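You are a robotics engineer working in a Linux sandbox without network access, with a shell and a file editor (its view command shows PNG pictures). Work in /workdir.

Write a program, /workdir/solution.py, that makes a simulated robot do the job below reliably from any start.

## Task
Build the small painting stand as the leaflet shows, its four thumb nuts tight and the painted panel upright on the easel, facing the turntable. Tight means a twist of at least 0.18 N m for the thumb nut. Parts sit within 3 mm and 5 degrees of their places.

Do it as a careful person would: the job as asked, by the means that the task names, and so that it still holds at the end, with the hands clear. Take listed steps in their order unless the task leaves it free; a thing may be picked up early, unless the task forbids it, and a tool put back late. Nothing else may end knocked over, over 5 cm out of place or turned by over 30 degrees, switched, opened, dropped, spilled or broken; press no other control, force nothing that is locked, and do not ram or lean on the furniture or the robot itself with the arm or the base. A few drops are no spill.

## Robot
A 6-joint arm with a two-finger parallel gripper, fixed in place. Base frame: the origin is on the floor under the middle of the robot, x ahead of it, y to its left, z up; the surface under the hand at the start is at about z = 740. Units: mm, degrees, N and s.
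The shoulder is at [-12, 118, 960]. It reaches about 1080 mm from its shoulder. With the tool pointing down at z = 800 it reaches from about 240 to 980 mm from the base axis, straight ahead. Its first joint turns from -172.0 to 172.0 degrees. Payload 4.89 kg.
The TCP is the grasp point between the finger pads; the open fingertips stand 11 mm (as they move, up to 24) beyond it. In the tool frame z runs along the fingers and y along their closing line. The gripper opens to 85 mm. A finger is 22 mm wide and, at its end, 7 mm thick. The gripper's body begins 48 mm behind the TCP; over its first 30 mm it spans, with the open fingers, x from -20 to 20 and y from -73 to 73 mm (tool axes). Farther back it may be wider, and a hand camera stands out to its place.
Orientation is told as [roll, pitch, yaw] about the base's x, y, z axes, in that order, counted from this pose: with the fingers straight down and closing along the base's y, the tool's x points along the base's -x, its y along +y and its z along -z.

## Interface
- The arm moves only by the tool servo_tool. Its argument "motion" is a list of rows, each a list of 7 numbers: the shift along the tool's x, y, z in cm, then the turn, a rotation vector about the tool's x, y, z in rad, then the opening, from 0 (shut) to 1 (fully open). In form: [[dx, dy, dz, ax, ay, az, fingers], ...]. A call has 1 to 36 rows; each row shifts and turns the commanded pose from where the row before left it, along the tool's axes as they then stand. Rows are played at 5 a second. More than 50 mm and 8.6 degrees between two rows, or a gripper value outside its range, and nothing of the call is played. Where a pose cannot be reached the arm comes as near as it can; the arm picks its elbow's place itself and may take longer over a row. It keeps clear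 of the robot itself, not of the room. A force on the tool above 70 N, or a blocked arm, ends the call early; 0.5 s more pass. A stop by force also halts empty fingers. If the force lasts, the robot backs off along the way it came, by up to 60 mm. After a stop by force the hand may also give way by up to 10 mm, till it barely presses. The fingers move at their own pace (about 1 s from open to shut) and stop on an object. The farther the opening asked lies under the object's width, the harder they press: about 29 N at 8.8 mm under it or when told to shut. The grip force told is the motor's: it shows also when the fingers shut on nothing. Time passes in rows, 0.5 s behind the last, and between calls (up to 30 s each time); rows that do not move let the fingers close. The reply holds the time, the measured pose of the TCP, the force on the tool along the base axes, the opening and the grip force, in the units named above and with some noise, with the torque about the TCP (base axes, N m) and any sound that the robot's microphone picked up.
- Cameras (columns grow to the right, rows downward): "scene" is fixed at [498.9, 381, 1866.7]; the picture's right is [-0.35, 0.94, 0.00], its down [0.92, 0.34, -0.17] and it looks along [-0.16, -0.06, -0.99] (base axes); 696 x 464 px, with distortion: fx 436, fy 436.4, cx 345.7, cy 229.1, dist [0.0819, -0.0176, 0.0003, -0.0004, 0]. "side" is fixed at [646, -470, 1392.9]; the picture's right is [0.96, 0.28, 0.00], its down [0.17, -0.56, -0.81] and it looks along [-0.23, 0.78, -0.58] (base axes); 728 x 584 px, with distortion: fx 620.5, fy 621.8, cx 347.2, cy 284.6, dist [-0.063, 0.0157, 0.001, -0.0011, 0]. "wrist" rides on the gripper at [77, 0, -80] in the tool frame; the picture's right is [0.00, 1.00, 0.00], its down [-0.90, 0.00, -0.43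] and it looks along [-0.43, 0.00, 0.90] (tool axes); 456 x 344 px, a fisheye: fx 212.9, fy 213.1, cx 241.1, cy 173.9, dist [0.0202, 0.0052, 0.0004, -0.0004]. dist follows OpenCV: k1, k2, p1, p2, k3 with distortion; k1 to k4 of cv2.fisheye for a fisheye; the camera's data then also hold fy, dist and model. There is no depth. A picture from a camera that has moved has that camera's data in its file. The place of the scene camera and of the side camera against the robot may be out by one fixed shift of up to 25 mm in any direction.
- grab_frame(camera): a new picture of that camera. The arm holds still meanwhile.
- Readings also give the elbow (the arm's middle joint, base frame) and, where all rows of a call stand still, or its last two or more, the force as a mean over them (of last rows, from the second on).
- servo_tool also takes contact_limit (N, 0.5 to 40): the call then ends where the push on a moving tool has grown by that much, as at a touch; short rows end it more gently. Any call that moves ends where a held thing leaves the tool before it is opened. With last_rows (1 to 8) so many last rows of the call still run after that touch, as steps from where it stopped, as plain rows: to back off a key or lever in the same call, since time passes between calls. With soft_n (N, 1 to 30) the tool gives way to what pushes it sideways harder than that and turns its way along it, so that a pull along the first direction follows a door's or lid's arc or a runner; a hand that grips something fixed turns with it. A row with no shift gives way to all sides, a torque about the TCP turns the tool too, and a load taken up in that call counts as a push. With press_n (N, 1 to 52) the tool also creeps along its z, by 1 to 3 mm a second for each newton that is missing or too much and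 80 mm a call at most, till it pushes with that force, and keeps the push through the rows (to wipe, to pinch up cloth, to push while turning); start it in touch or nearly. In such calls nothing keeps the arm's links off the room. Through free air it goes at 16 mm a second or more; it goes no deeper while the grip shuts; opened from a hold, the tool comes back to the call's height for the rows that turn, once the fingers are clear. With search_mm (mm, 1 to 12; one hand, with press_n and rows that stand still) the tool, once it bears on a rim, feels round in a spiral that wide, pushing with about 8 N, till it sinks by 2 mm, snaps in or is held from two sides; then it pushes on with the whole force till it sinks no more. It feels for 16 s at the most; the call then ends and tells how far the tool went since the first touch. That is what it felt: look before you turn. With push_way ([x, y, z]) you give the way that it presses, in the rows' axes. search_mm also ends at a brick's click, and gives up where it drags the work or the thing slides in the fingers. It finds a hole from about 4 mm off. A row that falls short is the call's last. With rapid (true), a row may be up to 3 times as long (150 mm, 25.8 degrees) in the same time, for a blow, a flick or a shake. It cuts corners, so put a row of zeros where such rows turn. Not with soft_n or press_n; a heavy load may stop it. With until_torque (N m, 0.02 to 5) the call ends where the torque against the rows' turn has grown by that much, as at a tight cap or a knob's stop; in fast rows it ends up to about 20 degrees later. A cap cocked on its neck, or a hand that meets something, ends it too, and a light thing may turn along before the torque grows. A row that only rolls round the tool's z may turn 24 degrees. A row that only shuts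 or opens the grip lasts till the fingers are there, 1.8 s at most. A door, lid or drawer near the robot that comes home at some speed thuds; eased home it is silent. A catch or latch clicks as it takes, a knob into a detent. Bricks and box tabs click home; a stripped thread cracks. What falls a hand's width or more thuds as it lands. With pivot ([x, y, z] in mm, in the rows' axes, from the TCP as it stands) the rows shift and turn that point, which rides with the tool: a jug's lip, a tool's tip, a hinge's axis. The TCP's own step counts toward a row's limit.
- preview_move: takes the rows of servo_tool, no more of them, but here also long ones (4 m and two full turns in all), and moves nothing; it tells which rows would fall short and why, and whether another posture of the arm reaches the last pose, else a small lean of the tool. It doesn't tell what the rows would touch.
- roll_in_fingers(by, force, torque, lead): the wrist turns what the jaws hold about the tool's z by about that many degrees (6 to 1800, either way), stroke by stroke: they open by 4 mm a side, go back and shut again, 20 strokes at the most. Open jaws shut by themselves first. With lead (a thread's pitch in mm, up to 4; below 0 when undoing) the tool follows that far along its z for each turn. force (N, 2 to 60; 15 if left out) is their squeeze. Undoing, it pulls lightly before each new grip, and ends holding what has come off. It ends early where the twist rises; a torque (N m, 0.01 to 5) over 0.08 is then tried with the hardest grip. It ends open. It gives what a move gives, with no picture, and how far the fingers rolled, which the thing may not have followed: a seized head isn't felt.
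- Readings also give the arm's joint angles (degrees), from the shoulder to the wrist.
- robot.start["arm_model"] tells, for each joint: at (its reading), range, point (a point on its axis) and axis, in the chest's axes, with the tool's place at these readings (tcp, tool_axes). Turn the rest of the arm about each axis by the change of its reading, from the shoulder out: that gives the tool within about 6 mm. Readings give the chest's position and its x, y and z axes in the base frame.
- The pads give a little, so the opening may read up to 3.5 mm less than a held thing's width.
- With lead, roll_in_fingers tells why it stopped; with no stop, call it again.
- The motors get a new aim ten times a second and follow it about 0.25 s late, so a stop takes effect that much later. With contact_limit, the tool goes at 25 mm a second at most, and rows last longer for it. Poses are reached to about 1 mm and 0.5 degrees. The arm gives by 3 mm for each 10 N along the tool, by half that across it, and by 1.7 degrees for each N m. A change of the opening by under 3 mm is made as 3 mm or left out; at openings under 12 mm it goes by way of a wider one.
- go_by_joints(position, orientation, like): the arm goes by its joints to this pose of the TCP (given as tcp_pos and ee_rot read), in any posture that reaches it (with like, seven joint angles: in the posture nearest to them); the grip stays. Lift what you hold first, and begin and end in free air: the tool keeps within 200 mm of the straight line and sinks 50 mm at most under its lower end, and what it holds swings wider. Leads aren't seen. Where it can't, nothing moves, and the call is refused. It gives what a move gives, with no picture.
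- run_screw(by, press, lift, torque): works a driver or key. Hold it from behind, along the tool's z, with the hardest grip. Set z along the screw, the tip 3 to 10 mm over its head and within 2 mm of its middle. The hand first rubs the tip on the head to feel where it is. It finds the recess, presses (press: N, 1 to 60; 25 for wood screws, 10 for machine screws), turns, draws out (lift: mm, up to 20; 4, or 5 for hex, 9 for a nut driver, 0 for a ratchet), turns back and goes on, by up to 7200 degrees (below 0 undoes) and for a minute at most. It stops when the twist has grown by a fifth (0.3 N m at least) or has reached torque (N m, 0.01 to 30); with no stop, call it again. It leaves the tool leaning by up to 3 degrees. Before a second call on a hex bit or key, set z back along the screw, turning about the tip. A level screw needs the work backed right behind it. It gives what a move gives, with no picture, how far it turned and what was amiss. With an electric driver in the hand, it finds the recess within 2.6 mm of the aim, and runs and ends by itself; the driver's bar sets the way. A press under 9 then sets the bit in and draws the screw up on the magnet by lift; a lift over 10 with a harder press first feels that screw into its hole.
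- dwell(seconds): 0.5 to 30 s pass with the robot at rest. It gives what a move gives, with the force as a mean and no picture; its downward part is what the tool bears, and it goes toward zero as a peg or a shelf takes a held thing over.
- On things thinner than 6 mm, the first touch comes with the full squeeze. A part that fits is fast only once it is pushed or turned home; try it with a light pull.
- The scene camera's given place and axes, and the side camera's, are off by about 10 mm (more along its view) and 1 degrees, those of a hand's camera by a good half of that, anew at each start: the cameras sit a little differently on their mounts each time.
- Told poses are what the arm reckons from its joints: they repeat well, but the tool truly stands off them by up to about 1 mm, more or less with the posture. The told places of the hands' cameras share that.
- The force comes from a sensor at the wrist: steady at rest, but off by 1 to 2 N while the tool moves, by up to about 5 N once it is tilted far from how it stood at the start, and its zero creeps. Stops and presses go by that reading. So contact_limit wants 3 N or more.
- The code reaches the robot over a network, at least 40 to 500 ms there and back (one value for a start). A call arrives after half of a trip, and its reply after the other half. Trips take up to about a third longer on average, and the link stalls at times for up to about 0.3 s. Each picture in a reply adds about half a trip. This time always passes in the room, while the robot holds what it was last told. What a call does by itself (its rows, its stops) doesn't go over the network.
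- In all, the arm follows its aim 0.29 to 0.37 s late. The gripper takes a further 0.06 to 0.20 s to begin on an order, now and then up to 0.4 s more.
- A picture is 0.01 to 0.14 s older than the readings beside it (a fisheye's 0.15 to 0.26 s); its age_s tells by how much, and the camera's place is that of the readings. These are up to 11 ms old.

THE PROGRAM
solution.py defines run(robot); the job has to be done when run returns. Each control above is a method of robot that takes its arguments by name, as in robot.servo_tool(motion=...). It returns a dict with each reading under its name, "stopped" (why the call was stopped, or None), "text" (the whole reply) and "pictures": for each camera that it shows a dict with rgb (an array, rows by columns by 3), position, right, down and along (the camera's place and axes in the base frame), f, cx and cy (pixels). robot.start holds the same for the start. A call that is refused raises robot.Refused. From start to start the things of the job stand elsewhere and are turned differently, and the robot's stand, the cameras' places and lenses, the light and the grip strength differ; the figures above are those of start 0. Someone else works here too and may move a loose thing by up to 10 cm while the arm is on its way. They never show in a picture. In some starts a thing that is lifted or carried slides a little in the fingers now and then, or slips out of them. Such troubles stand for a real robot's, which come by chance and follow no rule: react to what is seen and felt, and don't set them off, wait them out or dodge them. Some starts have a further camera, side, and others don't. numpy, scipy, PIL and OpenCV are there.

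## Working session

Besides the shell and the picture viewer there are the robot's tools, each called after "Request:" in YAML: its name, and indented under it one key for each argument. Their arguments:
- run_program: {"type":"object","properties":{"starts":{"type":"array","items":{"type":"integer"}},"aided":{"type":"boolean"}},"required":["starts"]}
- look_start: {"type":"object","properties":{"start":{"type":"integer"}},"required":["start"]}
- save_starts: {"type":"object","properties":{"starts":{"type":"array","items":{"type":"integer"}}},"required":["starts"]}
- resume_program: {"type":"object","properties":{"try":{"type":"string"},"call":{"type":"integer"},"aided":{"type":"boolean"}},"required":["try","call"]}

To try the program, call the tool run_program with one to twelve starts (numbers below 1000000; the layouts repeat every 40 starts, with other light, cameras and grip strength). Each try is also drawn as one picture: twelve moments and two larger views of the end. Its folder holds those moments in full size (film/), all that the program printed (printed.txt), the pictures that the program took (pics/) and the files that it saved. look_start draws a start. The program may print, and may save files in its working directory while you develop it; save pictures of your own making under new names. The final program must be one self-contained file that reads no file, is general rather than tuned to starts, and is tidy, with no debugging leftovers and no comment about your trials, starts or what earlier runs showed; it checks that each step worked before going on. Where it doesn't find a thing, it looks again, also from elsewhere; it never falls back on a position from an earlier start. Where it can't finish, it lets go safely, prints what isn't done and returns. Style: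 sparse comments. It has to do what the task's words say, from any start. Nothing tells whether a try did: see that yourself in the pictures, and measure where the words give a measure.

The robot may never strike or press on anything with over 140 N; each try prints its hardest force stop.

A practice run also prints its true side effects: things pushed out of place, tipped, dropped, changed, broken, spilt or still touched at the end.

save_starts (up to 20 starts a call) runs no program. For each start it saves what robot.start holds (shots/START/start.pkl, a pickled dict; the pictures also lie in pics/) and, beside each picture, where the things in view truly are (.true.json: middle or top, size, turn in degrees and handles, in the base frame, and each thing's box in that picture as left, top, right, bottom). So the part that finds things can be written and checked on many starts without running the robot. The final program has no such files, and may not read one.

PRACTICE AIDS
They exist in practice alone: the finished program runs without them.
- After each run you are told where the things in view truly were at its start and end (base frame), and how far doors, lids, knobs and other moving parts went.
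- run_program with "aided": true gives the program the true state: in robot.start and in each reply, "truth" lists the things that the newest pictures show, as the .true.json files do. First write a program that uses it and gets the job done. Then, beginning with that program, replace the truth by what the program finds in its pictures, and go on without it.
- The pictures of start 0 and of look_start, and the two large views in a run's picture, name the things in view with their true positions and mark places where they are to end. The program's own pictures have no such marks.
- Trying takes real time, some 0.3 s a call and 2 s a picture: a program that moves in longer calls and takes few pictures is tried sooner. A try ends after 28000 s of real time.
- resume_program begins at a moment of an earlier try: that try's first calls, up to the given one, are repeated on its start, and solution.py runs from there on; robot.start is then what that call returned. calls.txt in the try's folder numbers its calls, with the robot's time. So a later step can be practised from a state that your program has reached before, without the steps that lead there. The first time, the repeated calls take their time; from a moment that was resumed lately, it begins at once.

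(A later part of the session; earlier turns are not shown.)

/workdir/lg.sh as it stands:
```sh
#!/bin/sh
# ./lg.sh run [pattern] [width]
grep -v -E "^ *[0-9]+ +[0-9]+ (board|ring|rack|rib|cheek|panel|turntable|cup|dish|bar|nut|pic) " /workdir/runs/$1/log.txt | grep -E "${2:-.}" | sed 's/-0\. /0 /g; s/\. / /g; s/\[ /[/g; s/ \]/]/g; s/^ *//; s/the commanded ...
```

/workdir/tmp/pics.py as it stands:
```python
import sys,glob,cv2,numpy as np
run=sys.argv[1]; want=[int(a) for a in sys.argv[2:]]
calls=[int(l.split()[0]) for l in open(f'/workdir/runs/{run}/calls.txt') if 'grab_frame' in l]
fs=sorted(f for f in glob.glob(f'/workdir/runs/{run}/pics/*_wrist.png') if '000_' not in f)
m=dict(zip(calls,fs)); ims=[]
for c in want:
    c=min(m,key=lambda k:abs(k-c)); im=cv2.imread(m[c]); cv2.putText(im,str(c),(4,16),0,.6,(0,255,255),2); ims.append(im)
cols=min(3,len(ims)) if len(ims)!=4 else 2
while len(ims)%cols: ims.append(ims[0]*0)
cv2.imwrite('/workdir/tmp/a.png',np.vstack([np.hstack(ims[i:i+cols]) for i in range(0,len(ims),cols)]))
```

```bash
cd /workdir && for s in 96 97 100 104 106 111 112 105 110; do echo "== $s"; ./lg.sh 027_start$s . 175 | awk '/STEP 3 ring/{f=1} /STEP 4/{f=0} f' | grep -E "pick|grip|TROUBLE|SOUND|touch" | sed 's/d\[[^]]*\]//' | head -4; done; for s in 54 85 88 58; do echo "== $s"; ./lg.sh 026_start$s . 175 | awk '/STEP 3 ring/{f=1} /STEP 4/{f=0} f' | grep -E "pick|grip|TROUBLE|SOUND|touch" | sed 's/d\[[^]]*\]//' | head -4; done
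```

```text
== 96
142   364 pick <[724.3 195.9 760.1 0 0 -46.9]  e0.96 c0.87 s0.91 n313> 2.78 [-0.5 0 18.2 180 0 90] [724.2 196 778.4 -180 0 43.1] 0 [364 473.2 791 0 0 117
147   373 grip 30.80 25.60 [-0.5 -0.1 1.1] [-0.4 -0.4 -0.2 -0.1 0 0.2]
150   381 SOUND heard: thud stopped in row 20: the held thing left the tool; 
150   381 TROUBLE Slipped('it slipped out of the fingers')
== 97
138   293 pick <[589.8 -381.3 760.2 0 0 -92.7]  e0.97 c0.83 s0.90 n305> 2.43 [-0.5 0 18.2 180 0 -90] [589.9 -380.6 778.4 180 0 177.4] 0 [621 -75.5 791.4 0 
143   301 grip 30.80 22.70 [-0.8 -0.3 0.5] [0 -0.3 -0.6 -0.1 -0.1 -0.1]
145   304 TROUBLE Slipped('it slipped out of the fingers')
160   328 pick <[589.9 -380.8 760.4 0.1 0 -92.7]  e0.97 c0.85 s0.91 n306> 2.43 [-0.5 0 18.2 180 0 -90] [589.8 -380.1 778.6 180 0 177.4] 0 [621 -75.5 791
== 100
233   604 pick <[752.2 148.6 760 0.1 0 -50.1]  e0.97 c0.82 s0.90 n320> 2.62 [-0.5 0 18.2 180 0 -90] [752.1 149.2 778.4 180 0 -140.1] 0 [504.4 446.6 79
238   612 grip 30.90 32.70 [0 0.3 0.3] [0 -0.3 -0.2 -0.2 -0.2 0.1]
241   616 TROUBLE Slipped('it slipped out of the fingers')
256   640 pick <[764.1 138.3 759.9 0.1 0.1 -50.2]  e0.96 c0.68 s0.82 n319> 2.62 [-0.5 0 18.2 180 0 -90] [763.4 139 778.3 180 0 -140.1] 0 [504.4 4
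== 104
134   309 pick <[706.2 98.2 759.4 0.1 0 -43.3]  e0.97 c0.85 s0.91 n303> 2.45 [-0.5 0 18.2 180 0 -90] [706.1 98.8 777.6 180 0 -133.2] 0 [484.8 364.8
139   318 grip 30.80 22.70 [0 0.2 0.2] [0.1 0.2 -0.3 -0.1 0.1 -0.2]
141   321 TROUBLE Slipped('it slipped out of the fingers')
156   348 pick <[707 99.7 760.3 0 0 -41.8]  e0.89 c0.83 s0.86 n305> 2.45 [-0.5 0 18.2 180 0 -90] [707.5 100.3 777.8 180 0 -131.8] 0 [484.8 364.8 790.6 0 
== 106
141   320 pick <[821.9 145.9 760.3 0.1 0 -50.3]  e0.95 c0.83 s0.89 n313> 2.52 [-0.5 0 18.2 180 0 -90] [821.7 146.4 778.1 180 0 -140.2] 0 [574.2 363.3 
146   329 grip 30.70 20.30 [0.1 -0.4 0.3] [0.4 -0.1 -0.2 -0.1 -0.2 -0.1]
149   334 TROUBLE Slipped('it slipped out of the fingers')
168   406 pick <[746.4 227.3 810.2 -27.6 -28.6 -65.7]  e0.84 c0.66 s0.75 n139> 7.59 [-0.5 -78 18.2 180 0 -90] [680.5 225.6 855.6 -148.4 -24 -169.7] 0 [
== 111
163   352 pick <[728.7 142.3 760.5 0.1 0 -45.5]  e0.96 c0.80 s0.88 n313> 2.44 [-0.5 0 18.2 180 0 -90] [728.2 142.3 778.4 -180 0 -135.5] 0 [466.5 323.2 791.
168   360 grip 30.80 28.70 [0.4 0 0.4] [0.4 0 -0.4 0 -0.1 0]
170   362 TROUBLE Slipped('it slipped out of the fingers')
185   387 pick <[728.6 142.4 760.1 0 0 -45]  e0.96 c0.80 s0.88 n313> 2.45 [-0.5 0 18.2 180 0 -90] [728.4 142.4 778.4 180 0 -135] 0 [466.5 323.2 791.4 0 0
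== 112
167   360 pick <[815.6 228.9 759.2 0 0 -46.2]  e0.97 c0.88 s0.93 n322> 2.44 [-0.5 0 18.2 180 0 -90] [815.2 229.4 777.7 -180 0 -136.2] 0 [553.4 415.4 790.
172   369 grip 30.70 33.80 [-0.1 0.3 0.4] [-0.1 0 -0.4 0 -0.1 0.2]
175   375 SOUND heard: thud stopped in row 16: the held thing left the tool; 
175   375 TROUBLE Slipped('it slipped out of the fingers')
== 105
250   750 pick <[710.2 63.2 760.4 0 0 -45.7]  e0.96 c0.84 s0.90 n283> 2.46 [-0.5 0 18.2 180 0 -90] [709.9 63.4 778.9 180 0 -135.7] 0 [506.4 330.5 791.7 0 0 
255   758 grip 30.80 22.30 [0.7 -0.1 1] [0.1 0.7 0.3 -0.1 -0.1 0.1]
== 110
138   311 pick <[577.3 -12.5 760.3 0 0 -44]  e0.89 c0.89 s0.89 n318> 2.67 [-0.5 0 18.2 180 0 90] [576.8 -12.1 778.2 -180 0 46] 0 [365.6 389.1 791 0 0 135.1]
143   319 grip 30.80 23.90 [0.2 -0.1 0.3] [0.1 -0.3 0.3 -0.1 0.1 -0.1]
== 54
113   261 pick <[555.7 121.7 759.4 0 0 -43.6]  e0.97 c0.91 s0.94 n274> 3.65 [-0.5 78 18.2 180 0 -90] [608.8 178.4 777.8 -180 0 -133.6] 0 [316.6 396.5 7
118   271 grip 30.70 21.90 [-0.1 -0.2 -0.1] [0.2 0 -0.4 0 0 0]
120   274 TROUBLE Slipped('it slipped out of the fingers')
135   310 pick <[556.6 122.9 759.2 0 0 -43.8]  e0.97 c0.91 s0.94 n272> 3.65 [-0.5 78 18.2 180 0 -90] [609.7 179.5 777.5 -180 0 -133.8] 0 [316.6 396.5 790.
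== 85
118   258 pick <[585.9 343.5 739.9 0 0 -119.7]  e1.00 c0.79 s0.89 n134> 2.47 [0 0 32.2 180 0 0] [585.6 342.8 772.3 180 0 -119.7] 0 [677.5 270.6 750.4 0 0 
123   267 grip 6.10 29.80 [-0.2 -0.1 0.7] [-0.3 0.1 -0.8 0 -0.1 -0.2]
143   314 pick <[802 207.5 759.9 0.1 0 -51.5]  e0.97 c0.80 s0.88 n308> 2.43 [-0.5 0 18.2 180 0 -90] [801.8 208 778.4 -180 0 -141.6] 0 [539.1 403.2 790.8 
148   323 grip 30.80 31.10 [0 -0.8 0.8] [-0.5 0 0 0 0 0.2]
== 88
122   274 pick <[608.2 155.4 760.5 0 0 -43.4]  e0.96 c0.87 s0.91 n305> 2.77 [-0.5 0 18.2 180 0 90] [607.8 155.6 778.8 -180 0 46.6] 0 [273.5 424.9 791.5 0 0 1
127   282 grip 30.80 30.70 [0.4 -0.3 0.4] [-0.1 0.5 0 -0.1 0 0.1]
130   289 SOUND heard: thud stopped in row 15: the held thing left the tool; 
130   289 TROUBLE Slipped('it slipped out of the fingers')
== 58
110   228 pick <[699.5 242.8 760 0 0 -39.7]  e0.97 c0.88 s0.93 n254> 3.44 [-0.5 78 18.2 180 0 -90] [748.8 303.3 778 180 0 -129.7] 0 [468.5 462.7 791.3 0 0
115   236 grip 31.10 20.50 [-0.2 -0.3 -0.1] [0 0.3 -0.8 -0.3 0 0.1]
```

```bash
cd /workdir && for s in 93 96 97 104 105 106 111 112; do echo "== $s"; ./lg.sh 027_start$s . 190 | awk '/STEP .* panel/{f=1} f' | grep -E "pick|grip|TROUBLE|touch|inspect|shove|cand" | sed 's/d\[[^]]*\]//; s/TROUBLE Trouble//' | awk 'NR>3 || /TROU|\(/' | head -9; done
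```

```text
== 93
771  1952 TROUBLE Slipped('dropped')
779  1964 inspect panel <[645.1 294.5 764.3 -90 0 134]  e0.86 c0.67 s0.74 n508>
783  1991 inspect panel <[644.8 294.4 763.9 90 0 -46]  e0.67 c0.54 s0.59 n480>
785  2008 inspect panel <[645.9 295.6 761.9 88.3 -2 -46]  e0.82 c0.66 s0.74 n744>
789  2014 inspect panel <[645 296.1 762.7 88.4 -3 -46.1]  e0.83 c0.73 s0.78 n508>
789  2014 ('there is no room to grip the panel')
795  2053 inspect panel <[645.1 296 762.4 88.2 -3.2 -46.2]  e0.85 c0.72 s0.79 n508>
795  2053 ('there is no room to grip the panel')
801  2092 inspect panel <[645.4 296 762.3 88.3 -3 -46.2]  e0.85 c0.73 s0.79 n508>
== 96
842  2183 TROUBLE Slipped('dropped')
850  2198 inspect panel <[657.1 325.9 758.2 90 0 -42.6]  e0.97 c0.80 s0.87 n307>
854  2234 inspect panel <[657.3 326.4 759.2 90 0.2 -42.5]  e0.96 c0.69 s0.86 n386>
858  2248 inspect panel <[656.9 326.2 759.3 90.1 0.1 -42.5]  e0.96 c0.65 s0.86 n385>
858  2248 ('there is no room to grip the panel')
864  2296 inspect panel <[656.8 326.2 759.5 90.1 0.2 -42.5]  e0.96 c0.63 s0.86 n387>
864  2296 ('there is no room to grip the panel')
870  2344 inspect panel <[657.1 326.3 759.5 90 0.3 -42.5]  e0.96 c0.68 s0.86 n385>
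870  2344 ('there is no room to grip the panel')
== 97
797  1772 ('there is no room to grip the panel')
803  1812 inspect panel <[881.6 -265.4 756 90 0 -173.6]  e0.81 c0.70 s0.74 n268>
803  1812 ('there is no room to grip the panel')
809  1852 inspect panel <[880.5 -265.4 757.9 89.8 -2 -173.5]  e0.81 c0.69 s0.75 n270>
809  1852 ('there is no room to grip the panel')
815  1892 inspect panel <[878.5 -270.5 766.5 90 0 -173.6]  e0.76 c0.64 s0.68 n288>
815  1892 ('there is no room to grip the panel')
821  1933 inspect panel <[884.9 -259.5 742.5 90 0 -173.6]  e0.86 c0.76 s0.79 n216>
821  1933 ('there is no room to grip the panel')
== 104
1095  3423 TROUBLE Slipped('dropped')
1103  3438 inspect panel <[563.3 154.9 762.3 -90 0 -52.7]  e0.69 c0.70 s0.67 n508>
1107  3457 inspect panel <[704.5 261.6 768 92.1 3.6 -52.5]  e0.88 c0.80 s0.84 n508>
1111  3474 inspect panel <[706.1 261.8 766.2 91.1 3.7 -52.8]  e0.91 c0.78 s0.84 n506>
1111  3474 shove [587.4 271.1 782.1 -180 0 127.1] [18.7 -24.7 0]
1114  3513 shoved [587.2 270.8 788 -179.9 -0.1 127.1] [0.5 0.7 0]
1121  3525 inspect panel <[704.6 262 768 92.4 3 -52.4]  e0.92 c0.80 s0.86 n508>
1121  3525 ('there is no room to grip the panel')
1127  3571 inspect panel <[704 262.5 768.1 92.4 1.8 -52.7]  e0.81 c0.73 s0.77 n505>
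== 105
853  2252 TROUBLE Slipped('dropped')
861  2270 inspect panel <[553.9 102.8 760.4 90 0 134.5]  e0.99 c0.83 s0.89 n401>
865  2285 inspect panel <[680.8 229 761.9 90.8 -1.2 -45.5]  e0.90 c0.78 s0.84 n508>
869  2296 inspect panel <[680.8 228.8 762 90.8 -0.8 -45.4]  e0.91 c0.83 s0.87 n508>
872  2306 pick <[682.7 227.6 760.7 90.7 -0.5 -45]  e0.91 c0.72 s0.82 n195> 19.80 [-73.3 0 144.9 180 -50 0] [564.7 138.1 871.6 -136.1 32 -108.9] 4 [499.3 399.3 796
878  2321 grip 0.00 18.10 [0.6 0 -0.6] [-0.2 0 -1.2 0.1 -0.2 0.1]
880  2324 ('the grip missed it')
887  2336 inspect panel <[684 227 760.8 89.8 -1.6 -43.2]  e0.92 c0.85 s0.89 n501>
887  2336 ('there is no room to grip the panel')
== 106
924  2350 ('there is no room to grip the panel')
930  2391 inspect panel <[727.2 708.2 742.7 90 0 -137.5]  e0.96 c0.89 s0.78 n159>
930  2391 ('there is no room to grip the panel')
936  2431 inspect panel <[728.4 707.9 742.8 90 0 -137.4]  e0.91 c0.82 s0.81 n162>
936  2431 ('there is no room to grip the panel')
942  2471 inspect panel <[727.3 708.6 742.7 90 0 -137.5]  e0.97 c0.84 s0.87 n156>
942  2471 ('there is no room to grip the panel')
948  2511 inspect panel <[727.6 708.3 742.8 90 0 -137.4]  e0.78 c0.81 s0.68 n163>
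948  2511 ('there is no room to grip the panel')
== 111
1369  3390 TROUBLE Slipped('dropped')
1377  3404 inspect panel <[693.9 301.7 769.5 -89.5 -8.2 123.1]  e0.96 c0.83 s0.88 n506>
1381  3426 inspect panel <[693.5 301.9 769.2 89.4 6.1 -57.1]  e0.91 c0.85 s0.88 n508>
1385  3443 inspect panel <[694.3 303 767.6 88.4 6.3 -57]  e0.93 c0.85 s0.89 n498>
1388  3462 pick <[695.8 301.7 767.3 88.5 6.6 -57.7]  e0.80 c0.71 s0.75 n230> 12.89 [-4 0 192.8 180 10 180] [606.4 230.3 923.1 144.2 1.8 117.2] 4 [453.8 391.2 795.8
1394  3478 grip 0.00 23.10 [2.1 -1 -0.5] [0.2 -0.3 -0.7 0.1 -0.1 -0.1]
1396  3482 ('the grip missed it')
1403  3494 inspect panel <[699.4 305.2 760.3 90 0 -56.6]  e0.76 c0.78 s0.75 n508>
1403  3494 shove [587 321.2 783.7 180 0 -146.6] [17.1 -25.9 0]
== 112
990  2613 inspect bar <[712.8 305.3 750.4 0 0 134.9]  e0.87 c0.71 s0.79 n166>
994  2626 inspect panel <[775.9 367.5 745 4.8 -0.1 -44.9]  e0.85 c0.75 s0.80 n376>
997  2645 pick <[775.4 369 745 5.1 -0.1 -45.4]  e0.95 c0.77 s0.86 n233> 2.42 [0 0 174.2 180 0 180] [765.5 357.5 918.5 175.2 0.1 135.1] 0 [535.4 482.9 795.2 -12 0 -
1002  2653 grip 3.80 29.40 [1.3 1.6 -0.5] [-0.1 0.1 0.1 -0.1 -0.2 0]
1006  2660 TROUBLE Slipped('dropped')
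1014  2673 inspect panel <[845.6 748.8 741.5 90 0 -39.4]  e0.95 c0.87 s0.54 n44>
1018  2692 inspect panel <[727.4 611.4 748.6 90 0 140.5]  e0.89 c0.85 s0.64 n126>
1022  2705 inspect panel <[725.4 610.8 752.7 92.2 -1.2 140.9]  e0.92 c0.85 s0.88 n126>
1022  2705 ('there is no room to grip the panel')
```

```bash
cd /workdir && python3 - <<'E'
import cv2,numpy as np
ims=[]
for s in (93,96,104,105,111,112):
    im=cv2.imread(f'runs/027_start{s}/film.png'); import glob
    f=sorted(glob.glob(f'runs/027_start{s}/pics/*_wrist.png'))[-1]; a=cv2.imread(f); cv2.putText(a,str(s),(4,16),0,.6,(0,255,255),2); ims.append(a)
cv2.imwrite('tmp/a.png',np.vstack([np.hstack(ims[:3]),np.hstack(ims[3:])]))
E
```

```text
(no output)
```

View /workdir/tmp/a.png

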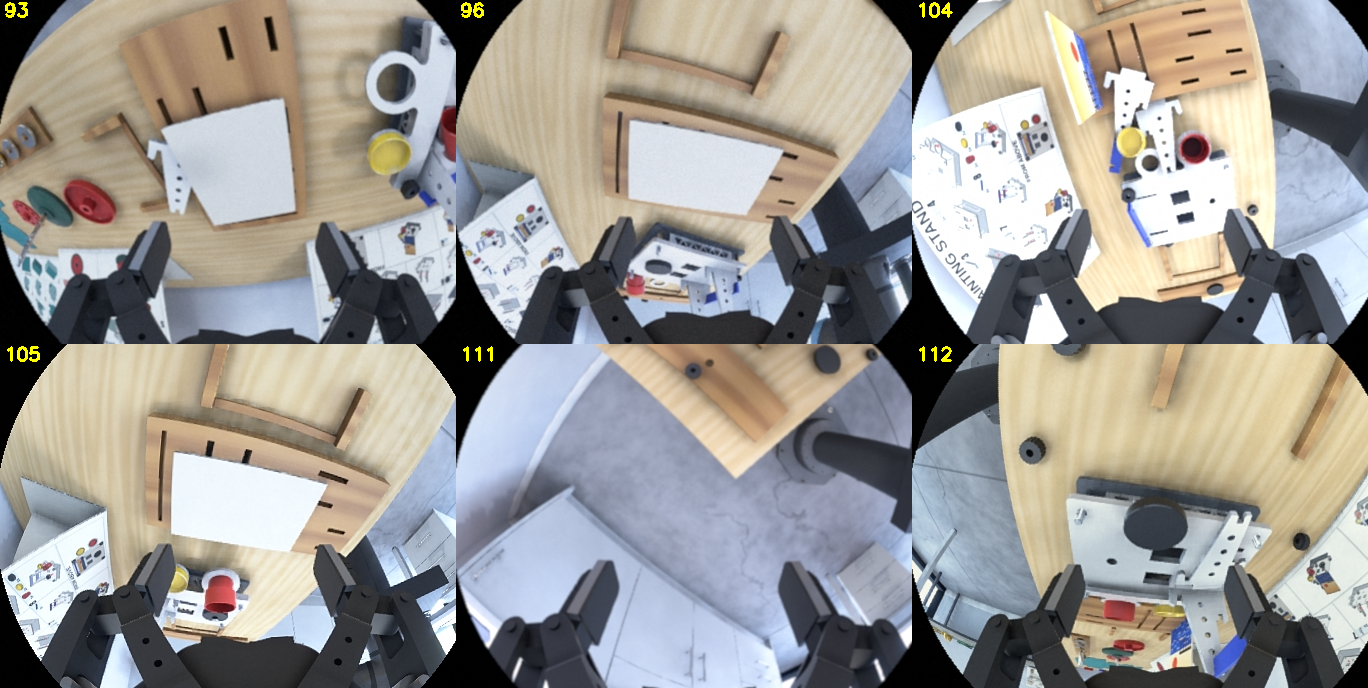

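```bash
cd /workdir && for s in 97 106; do echo "== $s"; ./lg.sh 027_start$s . 190 | awk '/STEP .* panel/{f=1} f' | grep -v paint | head -5; grep -E "^ *[0-9]+ +[0-9]+ panel " runs/027_start$s/log.txt | cut -c1-150; done; python3 tmp/pics.py 027_start97 791 793 795 && cp tmp/a.png tmp/b.png && python3 tmp/pics.py 027_start106 902 904 906 && python3 -c "
import cv2,numpy as np
cv2.imwrite('/workdir/tmp/a.png',np.vstack([cv2.imread('/workdir/tmp/b.png'),cv2.imread('/workdir/tmp/a.png')]))"; cat src/e_scan.py
```

```text
== 97
787  1741 STEP 12 panel cpu 406.58
793  1753 inspect panel <[864 -84 747.6 -90 0 -173.9] d[1.3 -0.7 1.2 0 0 0.3] e0.92 c0.84 s0.81 n184>
797  1772 inspect panel <[883.2 -261.3 748.8 89.8 -1.7 -173.5] d[-0.4 -0.4 1.5 0.1 1.8 0.3] e0.83 c0.69 s0.76 n256>
797  1772 TROUBLE Trouble('there is no room to grip the panel')
803  1812 inspect panel <[881.6 -265.4 756 90 0 -173.6] d[1.3 -2.1 1.5 0 0 -0.7] e0.81 c0.70 s0.74 n268>
 28    47 panel <[ 639.1 -230.5 742.2 2.7 0.4 -87. ] d[ 5.7 1.2 -3.2 0.5 -2.7 -0.1] e0.83 c0.19 s0.51 n636>
== 106
899  2297 STEP 12 panel cpu 837.52
903  2305 inspect panel <[828.1 331 753.1 0.1 -1.6 -46.6] d[1.5 0.8 3.2 -0.4 0.8 0.1] e0.41 c0.06 s0.24 n388>
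920  2332 candidate panel <[714.3 715.9 747.9 -89.4 1.1 42.9] d[4 0.1 6.1 -0.3 1.2 2.9] e0.74 c0.67 s0.61 n264>
924  2350 inspect panel <[600 838.6 758 90 0 42.5] d[-0.9 1.4 3 0 0 0] e0.85 c0.86 s0.83 n212>
924  2350 TROUBLE Trouble('there is no room to grip the panel')
 30    44 panel <[825.5 330. 745.6 2.8 -0. -46.8] d[ 4.4 3.8 -0.2 1.9 -2. 0.2] e0.79 c0.25 s0.52 n594>


# ---------------------------------------------------------------- searching the table

UPRIGHT, INVERTED, ON_SIDE = np.eye(3), turn(X, 180), turn(X, 90)
RESTS = {'rib': [UPRIGHT, turn(Y, 90), turn(Y, -90), INVERTED], 'cheek': [turn(Y, 90), turn(Y, -90)],
         'bar': [UPRIGHT, ON_SIDE, INVERTED], 'panel': [ON_SIDE, ON_SIDE.T], 'ring': [UPRIGHT, INVERTED],
         'leaflet': [turn(X, -30)]}
RESTS.update({kind: [UPRIGHT, ON_SIDE, INVERTED] for kind in ('nut', 'cup', 'dish', 'turntable')})


def resting(kind, R, x, y, floor):
    """The pose of a part turned by R, its middle over (x, y) and its lowest point on the floor."""
    shape = SHAPES[kind]
    middle = R @ shape.middle
    return pose((x - middle[0], y - middle[1], floor - (shape.P @ R[2]).min()), R)


class Chart:
    """The views' colours, laid out on level planes round a centre."""

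    def __init__(self, views, centre, reach, cell=2.0):
        self.views, self.cell, self.layers = views, cell, {}
        steps = np.arange(-reach, reach + 1, cell)
        self.grid = np.dstack(np.meshgrid(centre[0] + steps, centre[1] + steps))

    def layer(self, colour, z):
        if (colour, z) not in self.layers:
            P = np.dstack([self.grid, np.full(self.grid.shape[:2], z)])
            total = count = 0
            for view in self.views:
                uv = view.project(P)
                seen = sample(view.clear, uv / 4)
                total, count = total + seen * sample(view.maps[colour], uv), count + seen
            self.layers[colour, z] = total / np.maximum(count, 0.5), np.minimum(2 * count, 1)
        return self.layers[colour, z]

    def stencil(self, kind, T):
        """What the part covers as seen from above, and a band round that."""
        shape = SHAPES[kind]
        half = int((shape.radius + 14) / self.cell)
        steps = np.arange(-half, half + 1) * self.cell
        heights = apply(T, shape.P)[:, 2]
        P = np.stack(np.meshgrid(steps, steps, np.linspace(heights.min() + 1, heights.max() - 1, 7)), -1)
        inside = (shape.distance(apply(inv(T), P)).min(-1) < 0.5).astype(np.uint8)
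        away = cv2.distanceTransform(1 - inside, cv2.DIST_L2, 3) * self.cell
        return inside.astype(np.float32), ((away > 4) & (away < 13)).astype(np.float32)

    def peaks(self, kind, R, floor, count, stencils=None, height=None):
        """The places and turns where the part's outline suits the colours best, as (score, pose)."""
        shape, T = SHAPES[kind], resting(kind, R, 0, 0, floor)
        value, seen = self.layer(COLOURS[kind], round(height or apply(T, shape.middle)[2]))
        stencils = stencils or self.stencil(kind, T)
        half = len(stencils[0]) // 2
        turns = 1 if shape.round and abs(R[2, 2]) > 0.9 else int(np.clip(shape.radius / 2, 8, 36)) * 2
        best, best_yaw = np.zeros_like(value), np.zeros_like(value)
        for yaw in np.arange(turns) * 360 / turns:
            spin = cv2.getRotationMatrix2D((half, half), -yaw, 1)
            inside, band = (cv2.warpAffine(s, spin, s.shape) for s in stencils)
            kernel = inside / inside.sum() - band / band.sum()
            score = cv2.filter2D(value - 0.5 * seen, -1, kernel, borderType=cv2.BORDER_CONSTANT)
            best_yaw[score > best] = yaw
            best = np.maximum(best, score)
        found = []
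        for _ in range(count):
            row, column = np.unravel_index(np.argmax(best), best.shape)
            if best[row, column] < 0.18:
                break
            found.append((best[row, column], level(*self.grid[row, column], 0, best_yaw[row, column]) @ T))
            cv2.circle(best, (int(column), int(row)), int(max(16, shape.radius / 3) / self.cell), 0, -1)
        return found
```

View /workdir/tmp/a.png

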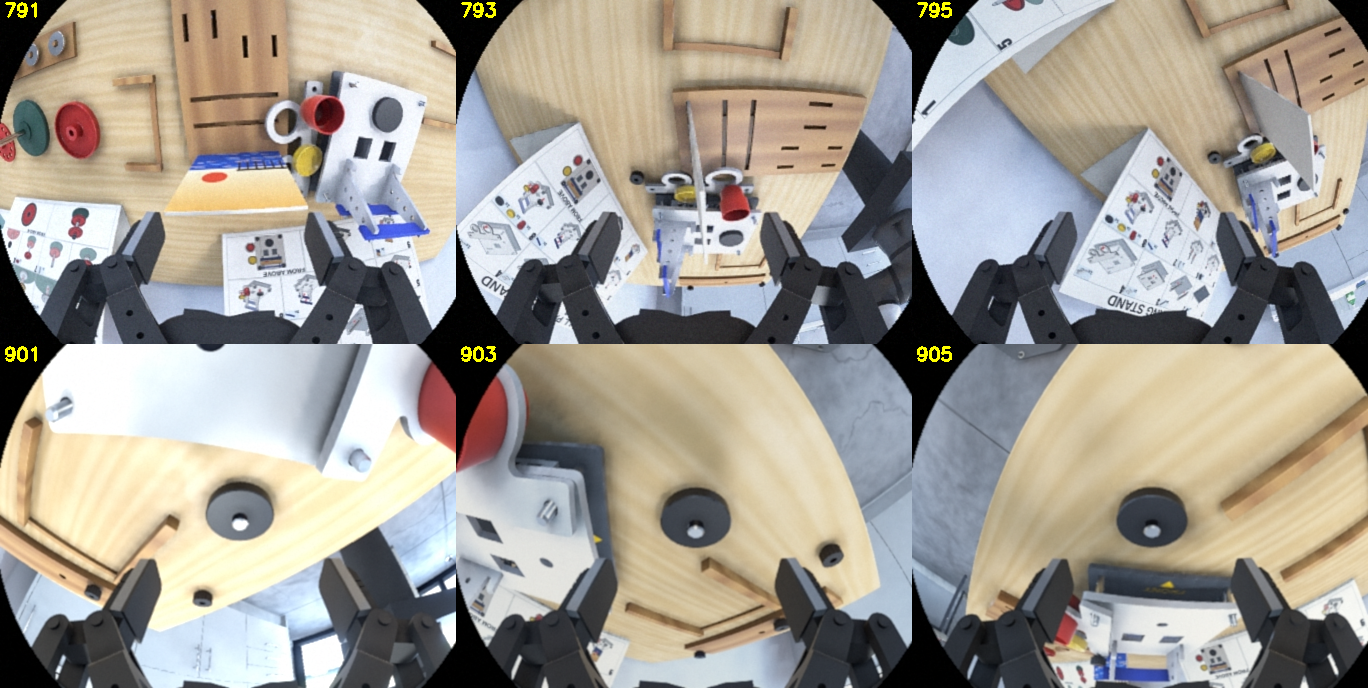

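```bash
cd /workdir && ls && wc -l src/*.py && cat build.sh final.sh
```

```text
__pycache__
build.sh
final.sh
go.sh
lg.sh
pics
runs
shots
solution.py
src
start0
tmp
   241 src/a_geom.py
    24 src/a_zdebug.py
    50 src/b_parts.py
    46 src/base0.py
    95 src/c_hand.py
    42 src/cam0.py
   254 src/d_vision.py
    71 src/e_scan.py
    64 src/f_room.py
   163 src/g_arm.py
   272 src/h_survey.py
   268 src/i_grips.py
    14 src/j_steps.py
   300 src/k_work.py
   284 src/m_job.py
  2188 total
#!/bin/sh
# ./build.sh [extra file]  -> solution.py
cd /workdir
cat src/[a-y]_*.py $1 > solution.py
python3 -m py_compile solution.py
#!/bin/sh
# the program without debugging lines -> $1 (default solution.py)
cd /workdir
cat src/[a-y]_*.py | grep -v '#D$' > ${1:-solution.py}
python3 -m py_compile ${1:-solution.py}
```

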